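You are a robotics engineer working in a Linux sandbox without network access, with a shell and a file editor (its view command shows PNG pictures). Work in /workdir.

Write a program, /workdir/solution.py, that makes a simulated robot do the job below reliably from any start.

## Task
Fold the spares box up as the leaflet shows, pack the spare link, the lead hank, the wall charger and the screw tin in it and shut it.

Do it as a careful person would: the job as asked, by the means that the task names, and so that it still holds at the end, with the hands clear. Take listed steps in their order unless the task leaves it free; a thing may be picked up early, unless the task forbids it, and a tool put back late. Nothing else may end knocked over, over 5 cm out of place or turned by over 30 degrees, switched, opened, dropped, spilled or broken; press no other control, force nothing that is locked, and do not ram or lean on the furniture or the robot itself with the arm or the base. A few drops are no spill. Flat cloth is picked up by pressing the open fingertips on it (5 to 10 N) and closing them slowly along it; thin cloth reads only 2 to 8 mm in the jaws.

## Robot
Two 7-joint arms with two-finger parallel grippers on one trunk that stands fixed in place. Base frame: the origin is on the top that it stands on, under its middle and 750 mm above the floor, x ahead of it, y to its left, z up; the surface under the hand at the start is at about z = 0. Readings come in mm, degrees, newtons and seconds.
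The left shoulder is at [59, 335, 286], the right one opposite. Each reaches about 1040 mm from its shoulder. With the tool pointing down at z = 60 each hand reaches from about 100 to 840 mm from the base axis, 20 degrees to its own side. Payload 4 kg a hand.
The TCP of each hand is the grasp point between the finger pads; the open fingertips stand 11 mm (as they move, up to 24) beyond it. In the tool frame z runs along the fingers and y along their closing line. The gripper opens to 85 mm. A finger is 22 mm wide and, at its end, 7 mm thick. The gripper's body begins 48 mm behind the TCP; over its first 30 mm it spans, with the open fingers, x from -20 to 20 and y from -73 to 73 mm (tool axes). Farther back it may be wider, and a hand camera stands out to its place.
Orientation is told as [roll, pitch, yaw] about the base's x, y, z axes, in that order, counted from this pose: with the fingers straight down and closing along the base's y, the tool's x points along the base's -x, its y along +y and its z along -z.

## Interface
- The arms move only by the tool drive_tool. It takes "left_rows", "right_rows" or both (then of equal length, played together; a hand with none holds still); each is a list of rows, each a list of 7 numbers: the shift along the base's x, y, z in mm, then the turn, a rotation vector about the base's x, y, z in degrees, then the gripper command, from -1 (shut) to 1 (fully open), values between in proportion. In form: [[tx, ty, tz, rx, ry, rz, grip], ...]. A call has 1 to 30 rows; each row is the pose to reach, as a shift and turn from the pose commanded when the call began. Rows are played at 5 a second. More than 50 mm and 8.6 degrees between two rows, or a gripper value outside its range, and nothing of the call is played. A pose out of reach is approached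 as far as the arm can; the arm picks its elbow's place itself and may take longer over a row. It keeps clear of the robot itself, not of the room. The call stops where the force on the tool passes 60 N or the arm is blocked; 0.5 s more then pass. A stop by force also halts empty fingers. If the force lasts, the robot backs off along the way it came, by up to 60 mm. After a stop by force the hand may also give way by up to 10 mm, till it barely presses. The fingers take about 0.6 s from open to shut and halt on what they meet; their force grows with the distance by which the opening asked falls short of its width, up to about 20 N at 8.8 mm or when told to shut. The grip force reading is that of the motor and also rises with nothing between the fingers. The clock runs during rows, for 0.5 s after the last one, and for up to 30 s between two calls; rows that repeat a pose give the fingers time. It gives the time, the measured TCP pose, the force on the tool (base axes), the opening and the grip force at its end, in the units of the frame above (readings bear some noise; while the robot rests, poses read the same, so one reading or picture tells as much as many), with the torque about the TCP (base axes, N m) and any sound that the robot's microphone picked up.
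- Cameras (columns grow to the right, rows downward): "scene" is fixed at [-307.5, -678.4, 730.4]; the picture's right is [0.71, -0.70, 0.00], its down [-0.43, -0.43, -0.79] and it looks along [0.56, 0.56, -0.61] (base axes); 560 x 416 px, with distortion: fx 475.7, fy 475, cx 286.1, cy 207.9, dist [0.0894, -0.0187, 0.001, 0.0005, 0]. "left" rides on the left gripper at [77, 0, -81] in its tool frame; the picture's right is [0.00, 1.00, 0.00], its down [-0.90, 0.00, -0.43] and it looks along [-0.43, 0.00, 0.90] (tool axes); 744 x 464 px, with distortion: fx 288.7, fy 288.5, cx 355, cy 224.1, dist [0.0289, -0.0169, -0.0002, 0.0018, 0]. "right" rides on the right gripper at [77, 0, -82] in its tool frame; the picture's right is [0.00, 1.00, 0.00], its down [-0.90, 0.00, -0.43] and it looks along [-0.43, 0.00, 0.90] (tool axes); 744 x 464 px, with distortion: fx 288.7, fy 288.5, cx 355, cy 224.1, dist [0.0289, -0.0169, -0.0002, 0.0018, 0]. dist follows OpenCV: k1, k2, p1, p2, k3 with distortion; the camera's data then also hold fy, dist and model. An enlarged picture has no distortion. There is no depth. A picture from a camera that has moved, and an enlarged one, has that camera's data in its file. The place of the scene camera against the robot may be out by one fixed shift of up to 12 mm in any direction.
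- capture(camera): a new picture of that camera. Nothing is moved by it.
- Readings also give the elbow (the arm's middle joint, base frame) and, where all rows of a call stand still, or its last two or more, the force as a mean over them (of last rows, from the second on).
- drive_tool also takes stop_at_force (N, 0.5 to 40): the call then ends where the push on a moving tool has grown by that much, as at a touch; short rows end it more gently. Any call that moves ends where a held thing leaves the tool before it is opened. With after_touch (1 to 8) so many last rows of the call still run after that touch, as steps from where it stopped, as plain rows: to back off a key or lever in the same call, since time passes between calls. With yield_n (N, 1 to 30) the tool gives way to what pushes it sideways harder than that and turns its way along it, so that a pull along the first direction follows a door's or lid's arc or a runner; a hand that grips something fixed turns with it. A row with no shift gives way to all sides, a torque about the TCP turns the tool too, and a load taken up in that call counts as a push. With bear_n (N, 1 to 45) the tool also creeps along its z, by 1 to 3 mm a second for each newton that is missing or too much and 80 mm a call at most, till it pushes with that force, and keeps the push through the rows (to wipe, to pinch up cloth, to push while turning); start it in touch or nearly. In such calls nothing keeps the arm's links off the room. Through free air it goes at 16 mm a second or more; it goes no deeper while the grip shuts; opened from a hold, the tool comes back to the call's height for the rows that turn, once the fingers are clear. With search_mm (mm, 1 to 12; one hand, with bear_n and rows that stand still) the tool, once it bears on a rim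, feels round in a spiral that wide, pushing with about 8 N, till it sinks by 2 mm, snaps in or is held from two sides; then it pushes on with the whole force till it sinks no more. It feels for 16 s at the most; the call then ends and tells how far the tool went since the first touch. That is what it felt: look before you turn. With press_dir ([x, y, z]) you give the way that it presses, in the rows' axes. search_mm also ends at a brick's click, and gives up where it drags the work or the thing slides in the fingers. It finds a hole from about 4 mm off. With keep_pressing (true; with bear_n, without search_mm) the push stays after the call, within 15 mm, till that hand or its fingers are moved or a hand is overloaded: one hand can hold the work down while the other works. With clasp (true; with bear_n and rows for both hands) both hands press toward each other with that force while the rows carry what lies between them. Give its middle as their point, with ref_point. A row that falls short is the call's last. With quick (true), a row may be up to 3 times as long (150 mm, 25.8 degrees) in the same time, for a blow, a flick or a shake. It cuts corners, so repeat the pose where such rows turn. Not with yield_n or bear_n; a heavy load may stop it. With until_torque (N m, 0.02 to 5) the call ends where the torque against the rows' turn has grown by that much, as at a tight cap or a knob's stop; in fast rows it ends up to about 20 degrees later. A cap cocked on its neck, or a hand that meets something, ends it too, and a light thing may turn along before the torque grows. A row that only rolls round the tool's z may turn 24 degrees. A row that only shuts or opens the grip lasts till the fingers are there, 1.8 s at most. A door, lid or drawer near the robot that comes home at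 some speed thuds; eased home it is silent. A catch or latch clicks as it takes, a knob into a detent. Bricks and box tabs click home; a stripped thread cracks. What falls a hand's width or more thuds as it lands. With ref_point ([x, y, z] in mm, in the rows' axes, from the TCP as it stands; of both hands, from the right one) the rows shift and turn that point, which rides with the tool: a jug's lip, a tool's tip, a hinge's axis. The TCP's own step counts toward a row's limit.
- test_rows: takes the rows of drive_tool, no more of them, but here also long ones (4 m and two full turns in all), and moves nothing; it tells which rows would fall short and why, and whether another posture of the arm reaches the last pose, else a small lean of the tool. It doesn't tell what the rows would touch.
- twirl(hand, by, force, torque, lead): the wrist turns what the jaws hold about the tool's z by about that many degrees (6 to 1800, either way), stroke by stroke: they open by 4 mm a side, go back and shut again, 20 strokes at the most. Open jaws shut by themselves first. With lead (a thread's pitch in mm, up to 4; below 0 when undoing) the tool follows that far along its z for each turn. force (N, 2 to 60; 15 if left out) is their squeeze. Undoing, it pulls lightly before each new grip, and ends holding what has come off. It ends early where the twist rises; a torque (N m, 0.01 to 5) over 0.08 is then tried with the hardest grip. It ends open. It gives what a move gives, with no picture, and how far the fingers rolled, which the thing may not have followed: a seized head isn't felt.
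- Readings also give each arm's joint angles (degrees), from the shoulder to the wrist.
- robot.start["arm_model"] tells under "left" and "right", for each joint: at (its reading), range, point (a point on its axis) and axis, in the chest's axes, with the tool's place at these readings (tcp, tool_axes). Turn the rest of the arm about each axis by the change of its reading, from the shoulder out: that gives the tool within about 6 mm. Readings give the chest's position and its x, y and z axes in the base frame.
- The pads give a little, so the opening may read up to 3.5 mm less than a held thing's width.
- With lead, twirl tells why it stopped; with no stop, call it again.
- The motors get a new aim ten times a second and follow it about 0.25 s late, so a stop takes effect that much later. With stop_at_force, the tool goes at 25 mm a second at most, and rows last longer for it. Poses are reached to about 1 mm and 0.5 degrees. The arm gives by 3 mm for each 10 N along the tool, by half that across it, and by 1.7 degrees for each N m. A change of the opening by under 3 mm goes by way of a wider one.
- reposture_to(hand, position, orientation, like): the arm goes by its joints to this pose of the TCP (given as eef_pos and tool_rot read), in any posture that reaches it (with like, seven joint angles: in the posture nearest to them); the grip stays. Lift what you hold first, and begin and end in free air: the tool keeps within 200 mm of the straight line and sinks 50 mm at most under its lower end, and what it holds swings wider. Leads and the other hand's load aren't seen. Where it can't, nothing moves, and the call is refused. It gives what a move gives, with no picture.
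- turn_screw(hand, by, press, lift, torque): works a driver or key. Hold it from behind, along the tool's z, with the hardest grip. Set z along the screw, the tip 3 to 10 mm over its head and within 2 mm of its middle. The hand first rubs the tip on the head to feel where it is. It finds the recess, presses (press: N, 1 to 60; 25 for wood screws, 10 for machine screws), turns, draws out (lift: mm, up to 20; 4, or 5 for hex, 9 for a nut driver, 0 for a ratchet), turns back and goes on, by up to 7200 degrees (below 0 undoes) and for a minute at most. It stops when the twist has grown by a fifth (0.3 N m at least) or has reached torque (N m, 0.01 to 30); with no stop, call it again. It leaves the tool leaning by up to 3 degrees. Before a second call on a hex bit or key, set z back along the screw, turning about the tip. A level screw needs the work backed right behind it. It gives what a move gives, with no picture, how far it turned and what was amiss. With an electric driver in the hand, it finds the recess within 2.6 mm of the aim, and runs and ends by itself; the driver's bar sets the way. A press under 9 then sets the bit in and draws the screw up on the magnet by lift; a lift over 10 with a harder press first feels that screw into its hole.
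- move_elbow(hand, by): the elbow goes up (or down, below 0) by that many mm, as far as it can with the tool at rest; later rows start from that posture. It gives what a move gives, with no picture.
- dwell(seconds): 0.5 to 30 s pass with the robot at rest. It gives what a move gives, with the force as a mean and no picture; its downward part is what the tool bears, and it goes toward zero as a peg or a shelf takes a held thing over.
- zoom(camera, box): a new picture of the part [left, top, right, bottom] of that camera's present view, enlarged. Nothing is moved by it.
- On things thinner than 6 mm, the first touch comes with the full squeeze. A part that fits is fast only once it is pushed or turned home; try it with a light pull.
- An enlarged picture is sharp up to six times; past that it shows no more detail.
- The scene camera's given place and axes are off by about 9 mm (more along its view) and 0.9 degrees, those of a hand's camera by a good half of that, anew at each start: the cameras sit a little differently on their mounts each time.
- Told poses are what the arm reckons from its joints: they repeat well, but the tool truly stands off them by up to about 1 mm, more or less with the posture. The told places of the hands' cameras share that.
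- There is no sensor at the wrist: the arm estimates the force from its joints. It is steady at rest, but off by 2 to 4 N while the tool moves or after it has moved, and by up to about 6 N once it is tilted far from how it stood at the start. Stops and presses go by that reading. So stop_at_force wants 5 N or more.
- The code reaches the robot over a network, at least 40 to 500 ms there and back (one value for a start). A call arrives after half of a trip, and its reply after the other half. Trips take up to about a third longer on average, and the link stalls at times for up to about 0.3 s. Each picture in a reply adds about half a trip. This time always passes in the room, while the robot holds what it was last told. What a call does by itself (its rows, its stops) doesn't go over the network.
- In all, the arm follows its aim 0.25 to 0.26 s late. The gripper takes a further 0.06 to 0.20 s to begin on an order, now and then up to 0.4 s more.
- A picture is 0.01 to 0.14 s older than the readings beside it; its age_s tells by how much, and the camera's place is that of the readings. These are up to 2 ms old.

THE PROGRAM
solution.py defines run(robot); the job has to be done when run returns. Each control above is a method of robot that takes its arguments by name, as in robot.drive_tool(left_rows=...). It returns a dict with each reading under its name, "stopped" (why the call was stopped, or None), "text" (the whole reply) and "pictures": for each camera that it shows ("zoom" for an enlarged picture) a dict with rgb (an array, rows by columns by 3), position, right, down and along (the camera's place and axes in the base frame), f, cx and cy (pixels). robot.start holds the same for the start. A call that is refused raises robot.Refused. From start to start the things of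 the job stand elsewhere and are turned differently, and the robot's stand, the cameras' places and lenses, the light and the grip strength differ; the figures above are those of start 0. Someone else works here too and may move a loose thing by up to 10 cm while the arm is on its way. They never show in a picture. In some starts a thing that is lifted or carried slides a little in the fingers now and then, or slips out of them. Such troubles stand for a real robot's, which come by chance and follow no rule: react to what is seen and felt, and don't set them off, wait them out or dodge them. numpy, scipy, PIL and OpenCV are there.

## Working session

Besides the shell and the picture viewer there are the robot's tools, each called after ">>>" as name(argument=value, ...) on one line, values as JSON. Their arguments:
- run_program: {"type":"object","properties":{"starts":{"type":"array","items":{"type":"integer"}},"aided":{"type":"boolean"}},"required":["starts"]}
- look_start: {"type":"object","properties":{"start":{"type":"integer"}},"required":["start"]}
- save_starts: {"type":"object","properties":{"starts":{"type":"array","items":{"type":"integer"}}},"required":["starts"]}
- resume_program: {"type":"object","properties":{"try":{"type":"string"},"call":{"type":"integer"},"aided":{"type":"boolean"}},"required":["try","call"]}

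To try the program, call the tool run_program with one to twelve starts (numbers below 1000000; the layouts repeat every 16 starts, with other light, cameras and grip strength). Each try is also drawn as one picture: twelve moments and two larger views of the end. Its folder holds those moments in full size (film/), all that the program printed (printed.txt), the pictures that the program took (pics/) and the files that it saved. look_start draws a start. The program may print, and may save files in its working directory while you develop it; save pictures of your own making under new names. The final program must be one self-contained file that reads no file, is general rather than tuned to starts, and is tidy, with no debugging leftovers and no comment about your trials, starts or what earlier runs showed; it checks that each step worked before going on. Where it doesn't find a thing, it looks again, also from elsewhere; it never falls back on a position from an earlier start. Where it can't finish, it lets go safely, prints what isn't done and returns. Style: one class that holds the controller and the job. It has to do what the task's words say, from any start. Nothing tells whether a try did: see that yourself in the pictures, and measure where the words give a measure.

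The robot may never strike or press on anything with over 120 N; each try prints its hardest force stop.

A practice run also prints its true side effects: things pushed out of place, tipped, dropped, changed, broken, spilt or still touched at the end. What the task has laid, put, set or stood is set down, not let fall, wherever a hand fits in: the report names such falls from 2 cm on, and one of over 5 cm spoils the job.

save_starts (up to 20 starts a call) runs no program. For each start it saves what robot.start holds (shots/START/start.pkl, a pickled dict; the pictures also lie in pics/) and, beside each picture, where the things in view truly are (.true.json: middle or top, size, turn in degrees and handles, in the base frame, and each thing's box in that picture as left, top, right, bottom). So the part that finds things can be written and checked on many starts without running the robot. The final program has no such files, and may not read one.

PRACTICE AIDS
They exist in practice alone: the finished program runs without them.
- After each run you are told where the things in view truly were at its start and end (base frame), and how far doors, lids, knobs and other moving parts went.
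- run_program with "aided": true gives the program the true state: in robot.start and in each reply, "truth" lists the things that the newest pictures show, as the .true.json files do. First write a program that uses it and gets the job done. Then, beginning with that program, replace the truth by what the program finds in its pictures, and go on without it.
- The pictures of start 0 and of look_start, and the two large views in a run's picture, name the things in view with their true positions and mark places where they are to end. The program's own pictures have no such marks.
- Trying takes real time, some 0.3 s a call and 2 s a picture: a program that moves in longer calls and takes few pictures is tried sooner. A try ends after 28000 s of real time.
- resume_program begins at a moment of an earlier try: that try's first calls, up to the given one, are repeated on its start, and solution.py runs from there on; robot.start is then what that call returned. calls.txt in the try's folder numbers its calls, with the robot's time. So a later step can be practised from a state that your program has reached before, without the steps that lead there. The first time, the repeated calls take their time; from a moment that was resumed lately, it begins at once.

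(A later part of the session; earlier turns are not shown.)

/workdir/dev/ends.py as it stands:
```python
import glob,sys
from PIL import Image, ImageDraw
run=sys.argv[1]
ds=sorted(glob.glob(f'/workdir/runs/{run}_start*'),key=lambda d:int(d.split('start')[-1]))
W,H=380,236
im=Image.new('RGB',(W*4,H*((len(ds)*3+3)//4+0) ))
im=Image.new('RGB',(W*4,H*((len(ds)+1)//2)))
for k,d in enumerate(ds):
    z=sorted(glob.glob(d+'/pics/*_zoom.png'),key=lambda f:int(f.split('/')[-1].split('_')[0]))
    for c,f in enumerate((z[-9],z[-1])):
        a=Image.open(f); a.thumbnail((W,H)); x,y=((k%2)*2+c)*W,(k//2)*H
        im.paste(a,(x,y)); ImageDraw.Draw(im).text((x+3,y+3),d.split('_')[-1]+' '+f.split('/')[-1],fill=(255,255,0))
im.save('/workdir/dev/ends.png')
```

View /workdir/dev/miss.png

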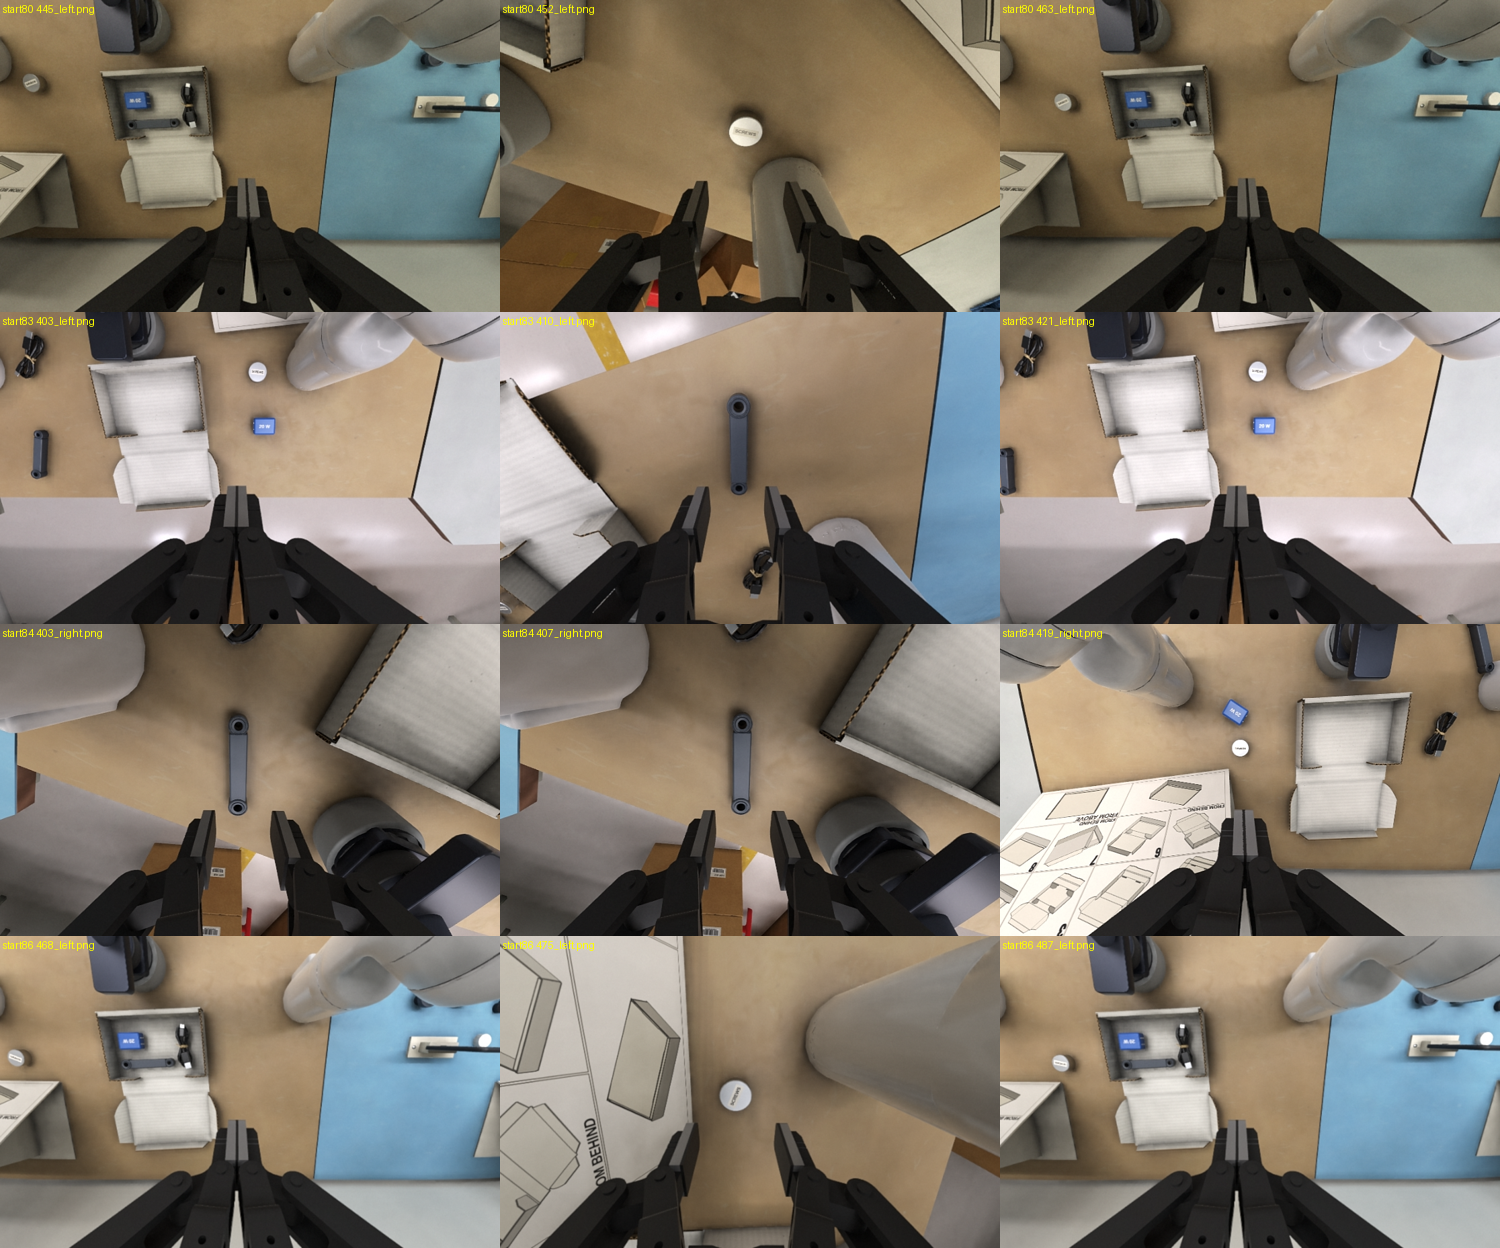

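>>> run_program(starts=[88,89,90,91,92,93,94,95], aided=false)

```text
start 88: the simulator could not run this start; take another

start 89: the program ran to its end; ended at 1318 s after 534 calls; force stops 0; side effects: none; picture: runs/090_start89/film.png
truly, at the start (base frame, mm): spares box middle [200.0, -16.0, 2.0], turned -96.0 degrees; spare link middle [132.0, 222.0, 8.0], turned 3.0 degrees; spares box inside top [201.0, -16.0, 3.0], turned -96.0 degrees; lead hank middle [270.0, 171.0, 11.0], turned -3.0 degrees; wall charger middle [55.0, -198.0, 11.0], turned -120.0 degrees; screw tin middle [130.0, -263.0, 9.0], turned -68.0 degrees; box leaflet middle [368.0, -372.0, 133.0], turned -87.0 degrees; spares box left lid wing middle [379.0, 72.0, 2.0], turned to 0.0 degrees (shut 90.0, open 0.0); spares box left back ear middle [296.0, 90.0, 2.0], turned to 0.0 degrees (shut 90.0, open 0.0); spares box right lid wing middle [357.0, -139.0, 2.0], turned to 0.0 degrees (shut 90.0, open 0.0); spares box lid middle [365.0, -33.0, 2.0], turned to -0.0 degrees (shut 90.0, open 0.0); spares box back wall middle [285.0, -25.0, 2.0], turned to -0.0 degrees (shut 90.0, open 0.0); spares box left side middle [212.0, 99.0, 2.0], turned to 0.0 degrees (shut 90.0, open 0.0); spares box lid flap middle [441.0, -41.0, 2.0], turned to 0.0 degrees (shut 90.0, open 0.0); spares box right back ear middle [272.0, -140.0, 2.0], turned to 0.0 degrees (shut 90.0, open 0.0); spares box right side middle [188.0, -131.0, 2.0], turned to 0.0 degrees (shut 90.0, open 0.0)
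truly, at the end (base frame, mm): spares box middle [199.0, 36.0, 2.0], turned -89.0 degrees; spares box inside top [201.0, 36.0, 3.0], turned -89.0 degrees; spares box left lid wing middle [199.0, 129.0, 25.0], turned to 86.9 degrees (shut 90.0, open 0.0); spares box left side middle [197.0, 133.0, 21.0], turned to 89.4 degrees (shut 90.0, open 0.0); spares box lid middle [204.0, 36.0, 39.0], turned to 90.3 degrees (shut 90.0, open 0.0); spares box right lid wing middle [204.0, -56.0, 25.0], turned to 86.9 degrees (shut 90.0, open 0.0); spares box right side middle [202.0, -60.0, 21.0], turned to 89.4 degrees (shut 90.0, open 0.0); spares box wall top middle [136.0, 35.0, 39.0], turned to 92.6 degrees (shut 90.0, open 0.0); box leaflet middle [368.0, -372.0, 133.0], turned -87.0 degrees; spares box back wall middle [266.0, 38.0, 21.0], turned to 90.7 degrees (shut 90.0, open 0.0); spares box right back ear middle [264.0, -37.0, 21.0], turned to 90.1 degrees (shut 90.0, open 0.0); spares box lid flap middle [143.0, 35.0, 23.0], turned to 90.7 degrees (shut 90.0, open 0.0); spares box right front ear middle [138.0, -38.0, 21.0], turned to 89.5 degrees (shut 90.0, open 0.0); spares box inner wall middle [139.0, 35.0, 21.0], turned to 86.3 degrees (shut 90.0, open 0.0); spares box front wall middle [132.0, 35.0, 21.0], turned to 89.2 degrees (shut 90.0, open 0.0)
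truly, parts that move: spares box left lid wing turns from 90 (shut) to 0 (open) degrees: 0 at the start, -0.1 to 101.4 on the way, 86.9 at the end; spares box left back ear turns from 90 (shut) to 0 (open) degrees: 0 at the start, -77.6 to 172 on the way, 90.1 at the end; spares box right lid wing turns from 90 (shut) to 0 (open) degrees: 0 at the start, 0 to 102.3 on the way, 86.9 at the end; spares box lid turns from 90 (shut) to 0 (open) degrees: -0 at the start, -0.2 to 90.3 on the way, 90.3 at the end; spares box back wall turns from 90 (shut) to 0 (open) degrees: -0 at the start, -0.5 to 90.7 on the way, 90.7 at the end; spares box left side turns from 90 (shut) to 0 (open) degrees: 0 at the start, 0 to 160.6 on the way, 89.4 at the end; spares box lid flap turns from 90 (shut) to 0 (open) degrees: 0 at the start, 0 to 172 on the way, 90.7 at the end; spares box right back ear turns from 90 (shut) to 0 (open) degrees: 0 at the start, -77.4 to 172 on the way, 90.1 at the end
The box is folded, packed and shut.

start 90: the program ran to its end; ended at 1507 s after 580 calls; force stops 0; side effects: none; picture: runs/090_start90/film.png
truly, at the start (base frame, mm): spares box middle [136.0, -2.0, 2.0], turned 92.0 degrees; spare link middle [177.0, -259.0, 8.0], turned -150.0 degrees; spares box inside top [134.0, -2.0, 3.0], turned 92.0 degrees; lead hank middle [41.0, -251.0, 11.0], turned 178.0 degrees; wall charger middle [218.0, 193.0, 11.0], turned 129.0 degrees; screw tin middle [133.0, 185.0, 9.0], turned 99.0 degrees; spares box inner wall middle [266.0, 2.0, 2.0], turned to 0.0 degrees (shut 90.0, open 0.0); spares box right front ear middle [219.0, 116.0, 2.0], turned to 0.0 degrees (shut 90.0, open 0.0); spares box wall top middle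 [244.0, 1.0, 2.0], turned to -0.0 degrees (shut 90.0, open 0.0); spares box front wall middle [222.0, 0.0, 2.0], turned to -0.0 degrees (shut 90.0, open 0.0); spares box left front ear middle [226.0, -115.0, 2.0], turned to 0.0 degrees (shut 90.0, open 0.0); spares box right side middle [133.0, 113.0, 2.0], turned to 0.0 degrees (shut 90.0, open 0.0)
truly, at the end (base frame, mm): spares box middle [209.0, 37.0, 2.0], turned -89.0 degrees; spares box inside top [211.0, 37.0, 3.0], turned -89.0 degrees; spares box left lid wing middle [210.0, 130.0, 25.0], turned to 86.8 degrees (shut 90.0, open 0.0); spares box left side middle [208.0, 134.0, 21.0], turned to 89.1 degrees (shut 90.0, open 0.0); spares box lid middle [214.0, 37.0, 39.0], turned to 90.0 degrees (shut 90.0, open 0.0); spares box right lid wing middle [213.0, -56.0, 25.0], turned to 86.8 degrees (shut 90.0, open 0.0); spares box wall top middle [146.0, 36.0, 40.0], turned to 89.0 degrees (shut 90.0, open 0.0); spares box right side middle [211.0, -60.0, 21.0], turned to 89.0 degrees (shut 90.0, open 0.0); spares box lid flap middle [153.0, 36.0, 23.0], turned to 90.9 degrees (shut 90.0, open 0.0); spares box inner wall middle [150.0, 36.0, 21.0], turned to 89.9 degrees (shut 90.0, open 0.0); spares box back wall middle [276.0, 38.0, 21.0], turned to 90.7 degrees (shut 90.0, open 0.0); spares box right front ear middle [147.0, -38.0, 21.0], turned to 89.5 degrees (shut 90.0, open 0.0); spares box right back ear middle [274.0, -37.0, 21.0], turned to 90.1 degrees (shut 90.0, open 0.0); spares box front wall middle [142.0, 36.0, 21.0], turned to 89.2 degrees (shut 90.0, open 0.0)
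truly, parts that move: spares box inner wall turns from 90 (shut) to 0 (open) degrees: 0 at the start, 0 to 154.6 on the way, 89.9 at the end; spares box right front ear turns from 90 (shut) to 0 (open) degrees: 0 at the start, -75.1 to 164.6 on the way, 89.5 at the end; spares box wall top turns from 90 (shut) to 0 (open) degrees: -0 at the start, -0 to 90.3 on the way, 89 at the end; spares box front wall turns from 90 (shut) to 0 (open) degrees: -0 at the start, -0.2 to 91.1 on the way, 89.2 at the end; spares box left front ear turns from 90 (shut) to 0 (open) degrees: 0 at the start, -71.2 to 162.1 on the way, 89.5 at the end; spares box right side turns from 90 (shut) to 0 (open) degrees: 0 at the start, 0 to 160.5 on the way, 89 at the end; spares box left side turns from 90 (shut) to 0 (open) degrees: 0 at the start, 0 to 159.7 on the way, 89.1 at the end; spares box left back ear turns from 90 (shut) to 0 (open) degrees: 0 at the start, -71.1 to 172 on the way, 90.1 at the end
While trying to pack the lead hank: the left hand has no free way.
The box is folded, packed and shut.

start 91: the program ran to its end; ended at 1412 s after 518 calls; force stops 0; side effects: none; picture: runs/090_start91/film.png
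truly, at the start (base frame, mm): spares box middle [146.0, 15.0, 2.0], turned -83.0 degrees; spare link middle [42.0, 173.0, 8.0], turned 7.0 degrees; spares box inside top [148.0, 15.0, 3.0], turned -83.0 degrees; lead hank middle [166.0, 214.0, 11.0], turned -7.0 degrees; wall charger middle [105.0, -193.0, 11.0], turned -102.0 degrees; screw tin middle [182.0, -175.0, 9.0], turned -86.0 degrees; spares box left lid wing middle [301.0, 141.0, 2.0], turned to 0.0 degrees (shut 90.0, open 0.0); spares box lid flap middle [387.0, 45.0, 2.0], turned to 0.0 degrees (shut 90.0, open 0.0); spares box left back ear middle [216.0, 140.0, 2.0], turned to 0.0 degrees (shut 90.0, open 0.0); spares box lid middle [311.0, 36.0, 2.0], turned to -0.0 degrees (shut 90.0, open 0.0); spares box right lid wing middle [327.0, -69.0, 2.0], turned to 0.0 degrees (shut 90.0, open 0.0); box leaflet middle [359.0, -401.0, 133.0], turned -93.0 degrees; spares box back wall middle [232.0, 26.0, 2.0], turned to -0.0 degrees (shut 90.0, open 0.0); spares box right back ear middle [245.0, -89.0, 2.0], turned to 0.0 degrees (shut 90.0, open 0.0); spares box left side middle [132.0, 130.0, 2.0], turned to 0.0 degrees (shut 90.0, open 0.0); spares box right side middle [161.0, -100.0, 2.0], turned to 0.0 degrees (shut 90.0, open 0.0)
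truly, at the end (base frame, mm): spares box middle [202.0, 37.0, 2.0], turned -90.0 degrees; spares box inside top [203.0, 37.0, 3.0], turned -90.0 degrees; spares box left lid wing middle [203.0, 129.0, 25.0], turned to 86.9 degrees (shut 90.0, open 0.0); spares box left side middle [201.0, 133.0, 21.0], turned to 89.4 degrees (shut 90.0, open 0.0); spares box lid middle [206.0, 37.0, 39.0], turned to 89.9 degrees (shut 90.0, open 0.0); spares box right lid wing middle [205.0, -56.0, 25.0], turned to 86.9 degrees (shut 90.0, open 0.0); spares box right side middle [202.0, -60.0, 21.0], turned to 89.4 degrees (shut 90.0, open 0.0); spares box wall top middle [138.0, 36.0, 39.0], turned to 91.7 degrees (shut 90.0, open 0.0); spares box right back ear middle [265.0, -38.0, 21.0], turned to 90.8 degrees (shut 90.0, open 0.0); spares box lid flap middle [145.0, 36.0, 24.0], turned to 91.5 degrees (shut 90.0, open 0.0); spares box back wall middle [268.0, 37.0, 21.0], turned to 90.7 degrees (shut 90.0, open 0.0); spares box right front ear middle [139.0, -37.0, 21.0], turned to 89.5 degrees (shut 90.0, open 0.0); spares box inner wall middle [142.0, 36.0, 21.0], turned to 87.3 degrees (shut 90.0, open 0.0); spares box front wall middle [135.0, 36.0, 21.0], turned to 89.2 degrees (shut 90.0, open 0.0); box leaflet middle [359.0, -401.0, 133.0], turned -93.0 degrees
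truly, parts that move: spares box left lid wing turns from 90 (shut) to 0 (open) degrees: 0 at the start, 0 to 94.1 on the way, 86.9 at the end; spares box lid flap turns from 90 (shut) to 0 (open) degrees: 0 at the start, -0.2 to 172 on the way, 91.5 at the end; spares box left back ear turns from 90 (shut) to 0 (open) degrees: 0 at the start, -71.4 to 172 on the way, 90.3 at the end; spares box lid turns from 90 (shut) to 0 (open) degrees: -0 at the start, -0.2 to 89.9 on the way, 89.9 at the end; spares box right lid wing turns from 90 (shut) to 0 (open) degrees: 0 at the start, 0 to 95 on the way, 86.9 at the end; spares box back wall turns from 90 (shut) to 0 (open) degrees: -0 at the start, -0.5 to 90.7 on the way, 90.7 at the end; spares box right back ear turns from 90 (shut) to 0 (open) degrees: 0 at the start, -78.6 to 172 on the way, 90.8 at the end; spares box left side turns from 90 (shut) to 0 (open) degrees: 0 at the start, 0 to 159.7 on the way, 89.4 at the end
The box is folded, packed and shut.

start 92: the program ran to its end; ended at 1243 s after 532 calls; force stops 0; side effects: none; picture: runs/090_start92/film.png
truly, at the start (base frame, mm): spares box middle [139.0, -44.0, 2.0], turned -91.0 degrees; spare link middle [150.0, 220.0, 8.0], turned -2.0 degrees; lead hank middle [212.0, 143.0, 11.0], turned 4.0 degrees; wall charger middle [32.0, -234.0, 11.0], turned -65.0 degrees; screw tin middle [179.0, -256.0, 9.0], turned -93.0 degrees; box leaflet middle [350.0, -401.0, 133.0], turned -89.0 degrees; spares box left lid wing middle [310.0, 59.0, 2.0], turned to 0.0 degrees (shut 90.0, open 0.0); spares box lid flap middle [382.0, -48.0, 2.0], turned to 0.0 degrees (shut 90.0, open 0.0); spares box right lid wing middle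 [306.0, -153.0, 2.0], turned to 0.0 degrees (shut 90.0, open 0.0); spares box lid middle [306.0, -47.0, 2.0], turned to -0.0 degrees (shut 90.0, open 0.0); spares box left back ear middle [226.0, 70.0, 2.0], turned to 0.0 degrees (shut 90.0, open 0.0); spares box back wall middle [225.0, -45.0, 2.0], turned to -0.0 degrees (shut 90.0, open 0.0); spares box right back ear middle [222.0, -161.0, 2.0], turned to 0.0 degrees (shut 90.0, open 0.0); spares box left side middle [141.0, 72.0, 2.0], turned to 0.0 degrees (shut 90.0, open 0.0); spares box right side middle [138.0, -160.0, 2.0], turned to 0.0 degrees (shut 90.0, open 0.0)
truly, at the end (base frame, mm): spares box middle [201.0, 37.0, 2.0], turned -89.0 degrees; spares box inside top [203.0, 37.0, 3.0], turned -89.0 degrees; spares box left lid wing middle [202.0, 129.0, 25.0], turned to 86.8 degrees (shut 90.0, open 0.0); spares box left side middle [200.0, 133.0, 21.0], turned to 89.0 degrees (shut 90.0, open 0.0); spares box lid middle [206.0, 37.0, 39.0], turned to 90.1 degrees (shut 90.0, open 0.0); spares box right lid wing middle [205.0, -56.0, 25.0], turned to 86.9 degrees (shut 90.0, open 0.0); spares box right side middle [202.0, -60.0, 21.0], turned to 89.4 degrees (shut 90.0, open 0.0); spares box wall top middle [138.0, 36.0, 40.0], turned to 89.1 degrees (shut 90.0, open 0.0); spares box lid flap middle [145.0, 36.0, 23.0], turned to 90.7 degrees (shut 90.0, open 0.0); spares box back wall middle [268.0, 38.0, 21.0], turned to 90.7 degrees (shut 90.0, open 0.0); spares box right back ear middle [265.0, -37.0, 21.0], turned to 90.1 degrees (shut 90.0, open 0.0); box leaflet middle [350.0, -401.0, 133.0], turned -89.0 degrees; spares box inner wall middle [141.0, 36.0, 21.0], turned to 89.8 degrees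 (shut 90.0, open 0.0); spares box right front ear middle [139.0, -37.0, 21.0], turned to 89.5 degrees (shut 90.0, open 0.0); spares box front wall middle [134.0, 36.0, 21.0], turned to 89.2 degrees (shut 90.0, open 0.0)
truly, parts that move: spares box left lid wing turns from 90 (shut) to 0 (open) degrees: 0 at the start, 0 to 94.1 on the way, 86.8 at the end; spares box lid flap turns from 90 (shut) to 0 (open) degrees: 0 at the start, -0.2 to 172 on the way, 90.7 at the end; spares box right lid wing turns from 90 (shut) to 0 (open) degrees: 0 at the start, 0 to 97.1 on the way, 86.9 at the end; spares box lid turns from 90 (shut) to 0 (open) degrees: -0 at the start, -0.3 to 90.1 on the way, 90.1 at the end; spares box left back ear turns from 90 (shut) to 0 (open) degrees: 0 at the start, -77.7 to 172 on the way, 90.1 at the end; spares box back wall turns from 90 (shut) to 0 (open) degrees: -0 at the start, -0.7 to 90.7 on the way, 90.7 at the end; spares box right back ear turns from 90 (shut) to 0 (open) degrees: 0 at the start, -77.9 to 172 on the way, 90.1 at the end; spares box left side turns from 90 (shut) to 0 (open) degrees: 0 at the start, 0 to 160.6 on the way, 89 at the end
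The box is folded, packed and shut.

start 93: the program ran to its end; ended at 1333 s after 551 calls; force stops 0; side effects: none; picture: runs/090_start93/film.png
truly, at the start (base frame, mm): spares box middle [190.0, -43.0, 2.0], turned -70.0 degrees; spare link middle [65.0, 154.0, 8.0], turned 12.0 degrees; spares box inside top [192.0, -43.0, 3.0], turned -70.0 degrees; lead hank middle [247.0, 180.0, 11.0], turned 1.0 degrees; wall charger middle [-1.0, -185.0, 11.0], turned -109.0 degrees; screw tin middle [169.0, -275.0, 9.0], turned -112.0 degrees; box leaflet middle [318.0, -416.0, 133.0], turned -92.0 degrees; spares box lid middle [347.0, 13.0, 2.0], turned to -0.0 degrees (shut 90.0, open 0.0); spares box lid flap middle [418.0, 39.0, 2.0], turned to 0.0 degrees (shut 90.0, open 0.0); spares box left lid wing middle [313.0, 114.0, 2.0], turned to 0.0 degrees (shut 90.0, open 0.0); spares box back wall middle [271.0, -14.0, 2.0], turned to -0.0 degrees (shut 90.0, open 0.0); spares box right lid wing middle [385.0, -86.0, 2.0], turned to 0.0 degrees (shut 90.0, open 0.0); spares box left back ear middle [231.0, 94.0, 2.0], turned to 0.0 degrees (shut 90.0, open 0.0); spares box right back ear middle [310.0, -123.0, 2.0], turned to 0.0 degrees (shut 90.0, open 0.0); spares box right side middle [230.0, -152.0, 2.0], turned to 0.0 degrees (shut 90.0, open 0.0); spares box left side middle [151.0, 65.0, 2.0], turned to 0.0 degrees (shut 90.0, open 0.0)
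truly, at the end (base frame, mm): spares box middle [201.0, 37.0, 2.0], turned -89.0 degrees; spares box inside top [203.0, 37.0, 3.0], turned -89.0 degrees; spares box left lid wing middle [202.0, 130.0, 25.0], turned to 86.9 degrees (shut 90.0, open 0.0); spares box left side middle [199.0, 134.0, 21.0], turned to 89.4 degrees (shut 90.0, open 0.0); spares box lid middle [205.0, 37.0, 39.0], turned to 90.0 degrees (shut 90.0, open 0.0); spares box right lid wing middle [204.0, -55.0, 25.0], turned to 86.9 degrees (shut 90.0, open 0.0); spares box right side middle [202.0, -59.0, 21.0], turned to 89.3 degrees (shut 90.0, open 0.0); spares box wall top middle [137.0, 36.0, 39.0], turned to 92.4 degrees (shut 90.0, open 0.0); spares box back wall middle [267.0, 38.0, 21.0], turned to 90.7 degrees (shut 90.0, open 0.0); spares box lid flap middle [144.0, 36.0, 23.0], turned to 90.5 degrees (shut 90.0, open 0.0); spares box right back ear middle [265.0, -37.0, 21.0], turned to 90.1 degrees (shut 90.0, open 0.0); box leaflet middle [318.0, -416.0, 133.0], turned -92.0 degrees; spares box inner wall middle [141.0, 36.0, 21.0], turned to 86.5 degrees (shut 90.0, open 0.0); spares box right front ear middle [139.0, -37.0, 21.0], turned to 89.5 degrees (shut 90.0, open 0.0); spares box front wall middle [134.0, 36.0, 21.0], turned to 89.2 degrees (shut 90.0, open 0.0)
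truly, parts that move: spares box lid turns from 90 (shut) to 0 (open) degrees: -0 at the start, -0.1 to 90 on the way, 90 at the end; spares box lid flap turns from 90 (shut) to 0 (open) degrees: 0 at the start, 0 to 172 on the way, 90.5 at the end; spares box left lid wing turns from 90 (shut) to 0 (open) degrees: 0 at the start, 0 to 93.9 on the way, 86.9 at the end; spares box back wall turns from 90 (shut) to 0 (open) degrees: -0 at the start, -0.8 to 90.7 on the way, 90.7 at the end; spares box right lid wing turns from 90 (shut) to 0 (open) degrees: 0 at the start, 0 to 96.2 on the way, 86.9 at the end; spares box left back ear turns from 90 (shut) to 0 (open) degrees: 0 at the start, -78 to 172 on the way, 90.1 at the end; spares box right back ear turns from 90 (shut) to 0 (open) degrees: 0 at the start, -71 to 172 on the way, 90.1 at the end; spares box right side turns from 90 (shut) to 0 (open) degrees: 0 at the start, 0 to 159.8 on the way, 89.3 at the end
The box is folded, packed and shut.

start 94: the program ran to its end; ended at 1551 s after 602 calls; force stops 2, the hardest at 63 N; side effects: none; picture: runs/090_start94/film.png
truly, at the start (base frame, mm): spares box middle [186.0, -5.0, 2.0], turned 84.0 degrees; spare link middle [175.0, -209.0, 8.0], turned -146.0 degrees; spares box inside top [185.0, -4.0, 3.0], turned 84.0 degrees; lead hank middle [20.0, -185.0, 11.0], turned -179.0 degrees; wall charger middle [170.0, 177.0, 11.0], turned 86.0 degrees; screw tin middle [118.0, 194.0, 9.0], turned 93.0 degrees; spares box right front ear middle [285.0, 101.0, 2.0], turned to 0.0 degrees (shut 90.0, open 0.0); spares box left front ear middle [260.0, -129.0, 2.0], turned to 0.0 degrees (shut 90.0, open 0.0); spares box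 inner wall middle [316.0, -19.0, 2.0], turned to 0.0 degrees (shut 90.0, open 0.0); spares box wall top middle [294.0, -16.0, 2.0], turned to -0.0 degrees (shut 90.0, open 0.0); spares box front wall middle [272.0, -14.0, 2.0], turned to -0.0 degrees (shut 90.0, open 0.0); spares box right side middle [199.0, 110.0, 2.0], turned to 0.0 degrees (shut 90.0, open 0.0); spares box left side middle [174.0, -120.0, 2.0], turned to 0.0 degrees (shut 90.0, open 0.0)
truly, at the end (base frame, mm): spares box middle [217.0, 37.0, 2.0], turned -87.0 degrees; spares box inside top [219.0, 37.0, 3.0], turned -87.0 degrees; spares box left lid wing middle [215.0, 130.0, 25.0], turned to 86.9 degrees (shut 90.0, open 0.0); spares box left side middle [212.0, 133.0, 21.0], turned to 89.5 degrees (shut 90.0, open 0.0); spares box lid middle [223.0, 37.0, 39.0], turned to 91.8 degrees (shut 90.0, open 0.0); spares box right lid wing middle [226.0, -56.0, 25.0], turned to 86.9 degrees (shut 90.0, open 0.0); spares box wall top middle [154.0, 33.0, 39.0], turned to 93.3 degrees (shut 90.0, open 0.0); spares box right side middle [222.0, -60.0, 21.0], turned to 89.5 degrees (shut 90.0, open 0.0); spares box lid flap middle [161.0, 34.0, 23.0], turned to 87.9 degrees (shut 90.0, open 0.0); spares box right front ear middle [158.0, -40.0, 21.0], turned to 89.5 degrees (shut 90.0, open 0.0); spares box inner wall middle [157.0, 33.0, 21.0], turned to 85.6 degrees (shut 90.0, open 0.0); spares box back wall middle [284.0, 41.0, 21.0], turned to 88.8 degrees (shut 90.0, open 0.0); spares box front wall middle [150.0, 33.0, 21.0], turned to 89.2 degrees (shut 90.0, open 0.0); spares box right back ear middle [284.0, -34.0, 21.0], turned to 89.4 degrees (shut 90.0, open 0.0); box leaflet middle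 [-123.0, 339.0, 133.0], turned 89.0 degrees
truly, parts that move: spares box right front ear turns from 90 (shut) to 0 (open) degrees: 0 at the start, -78.1 to 160.4 on the way, 89.5 at the end; spares box left front ear turns from 90 (shut) to 0 (open) degrees: 0 at the start, -77.4 to 165.9 on the way, 89.5 at the end; spares box inner wall turns from 90 (shut) to 0 (open) degrees: 0 at the start, 0 to 152.7 on the way, 85.6 at the end; spares box wall top turns from 90 (shut) to 0 (open) degrees: -0 at the start, -0 to 94.5 on the way, 93.3 at the end; spares box front wall turns from 90 (shut) to 0 (open) degrees: -0 at the start, -0.2 to 90.8 on the way, 89.2 at the end; spares box right side turns from 90 (shut) to 0 (open) degrees: 0 at the start, 0 to 160.7 on the way, 89.5 at the end; spares box left side turns from 90 (shut) to 0 (open) degrees: 0 at the start, 0 to 160.4 on the way, 89.5 at the end; spares box right back ear turns from 90 (shut) to 0 (open) degrees: 0 at the start, -78.1 to 172 on the way, 89.4 at the end
While trying to fold the front wall: stopped in row 2 (left hand): the force on the tool passed its limit at 60 N (the readings are from after the stop); the commanded pose is now the measured one.
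While trying to shut the lid: stopped in row 5 (left hand): the force on the tool passed its limit at 63 N (the readings are from after the stop); the commanded pose is now the measured one.
The box is folded, packed and shut.

start 95: the program ran to its end; ended at 1240 s after 527 calls; force stops 0; side effects: none; picture: runs/090_start95/film.png
truly, at the start (base frame, mm): spares box middle [132.0, -29.0, 2.0], turned -94.0 degrees; spare link middle [33.0, 184.0, 8.0], turned -26.0 degrees; spares box inside top [133.0, -29.0, 3.0], turned -94.0 degrees; lead hank middle [203.0, 221.0, 11.0], turned 17.0 degrees; screw tin middle [194.0, -264.0, 9.0], turned -56.0 degrees; spares box left lid wing middle [307.0, 65.0, 2.0], turned to 0.0 degrees (shut 90.0, open 0.0); spares box lid flap middle [373.0, -46.0, 2.0], turned to 0.0 degrees (shut 90.0, open 0.0); spares box lid middle [297.0, -40.0, 2.0], turned to -0.0 degrees (shut 90.0, open 0.0); spares box left back ear middle [224.0, 80.0, 2.0], turned to 0.0 degrees (shut 90.0, open 0.0); spares box back wall middle [217.0, -35.0, 2.0], turned to -0.0 degrees (shut 90.0, open 0.0); box leaflet middle [368.0, -401.0, 133.0], turned -91.0 degrees; spares box right lid wing middle [293.0, -146.0, 2.0], turned to 0.0 degrees (shut 90.0, open 0.0); spares box left side middle [139.0, 86.0, 2.0], turned to 0.0 degrees (shut 90.0, open 0.0); spares box right back ear middle [208.0, -150.0, 2.0], turned to 0.0 degrees (shut 90.0, open 0.0); spares box right side middle [124.0, -144.0, 2.0], turned to 0.0 degrees (shut 90.0, open 0.0); spares box left front ear middle [53.0, 92.0, 2.0], turned to 0.0 degrees (shut 90.0, open 0.0)
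truly, at the end (base frame, mm): spares box middle [198.0, 37.0, 2.0], turned -90.0 degrees; spares box inside top [200.0, 37.0, 3.0], turned -90.0 degrees; spares box left lid wing middle [200.0, 130.0, 25.0], turned to 86.8 degrees (shut 90.0, open 0.0); spares box left side middle [198.0, 134.0, 21.0], turned to 88.9 degrees (shut 90.0, open 0.0); spares box lid middle [203.0, 37.0, 39.0], turned to 90.3 degrees (shut 90.0, open 0.0); spares box right lid wing middle [201.0, -56.0, 25.0], turned to 86.9 degrees (shut 90.0, open 0.0); spares box right side middle [199.0, -60.0, 21.0], turned to 89.3 degrees (shut 90.0, open 0.0); spares box wall top middle [135.0, 36.0, 40.0], turned to 88.3 degrees (shut 90.0, open 0.0); spares box right back ear middle [262.0, -37.0, 21.0], turned to 90.1 degrees (shut 90.0, open 0.0); spares box back wall middle [265.0, 37.0, 21.0], turned to 90.7 degrees (shut 90.0, open 0.0); spares box lid flap middle [142.0, 36.0, 23.0], turned to 90.3 degrees (shut 90.0, open 0.0); spares box inner wall middle [139.0, 36.0, 21.0], turned to 90.6 degrees (shut 90.0, open 0.0); spares box right front ear middle [136.0, -37.0, 21.0], turned to 89.5 degrees (shut 90.0, open 0.0); spares box front wall middle [132.0, 36.0, 21.0], turned to 89.2 degrees (shut 90.0, open 0.0); box leaflet middle [368.0, -401.0, 133.0], turned -91.0 degrees
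truly, parts that move: spares box left lid wing turns from 90 (shut) to 0 (open) degrees: 0 at the start, 0 to 96.2 on the way, 86.8 at the end; spares box lid flap turns from 90 (shut) to 0 (open) degrees: 0 at the start, 0 to 172 on the way, 90.3 at the end; spares box lid turns from 90 (shut) to 0 (open) degrees: -0 at the start, -0.2 to 90.3 on the way, 90.3 at the end; spares box left back ear turns from 90 (shut) to 0 (open) degrees: 0 at the start, -74.6 to 172 on the way, 90 at the end; spares box back wall turns from 90 (shut) to 0 (open) degrees: -0 at the start, -0.4 to 90.7 on the way, 90.7 at the end; spares box right lid wing turns from 90 (shut) to 0 (open) degrees: 0 at the start, 0 to 93.5 on the way, 86.9 at the end; spares box left side turns from 90 (shut) to 0 (open) degrees: 0 at the start, 0 to 160.4 on the way, 88.9 at the end; spares box right back ear turns from 90 (shut) to 0 (open) degrees: 0 at the start, -78.1 to 172 on the way, 90.1 at the end
The box is folded, packed and shut.
```

```bash
cd /workdir; ls -d runs/090_*; ls runs/090_start88 2>/dev/null; sed -i 's#^ds=sorted(glob.glob(f./workdir/runs/{run}_start\*.)#ds=sorted([d for d in glob.glob(f"/workdir/runs/{run}_start*") if glob.glob(d+"/pics/*_zoom.png")]#' dev/ends.py; python3 dev/ends.py 090; cmp solution.py runs/090_start95/solution.py && echo same
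```

```text
runs/090_start89
runs/090_start90
runs/090_start91
runs/090_start92
runs/090_start93
runs/090_start94
runs/090_start95
same
```

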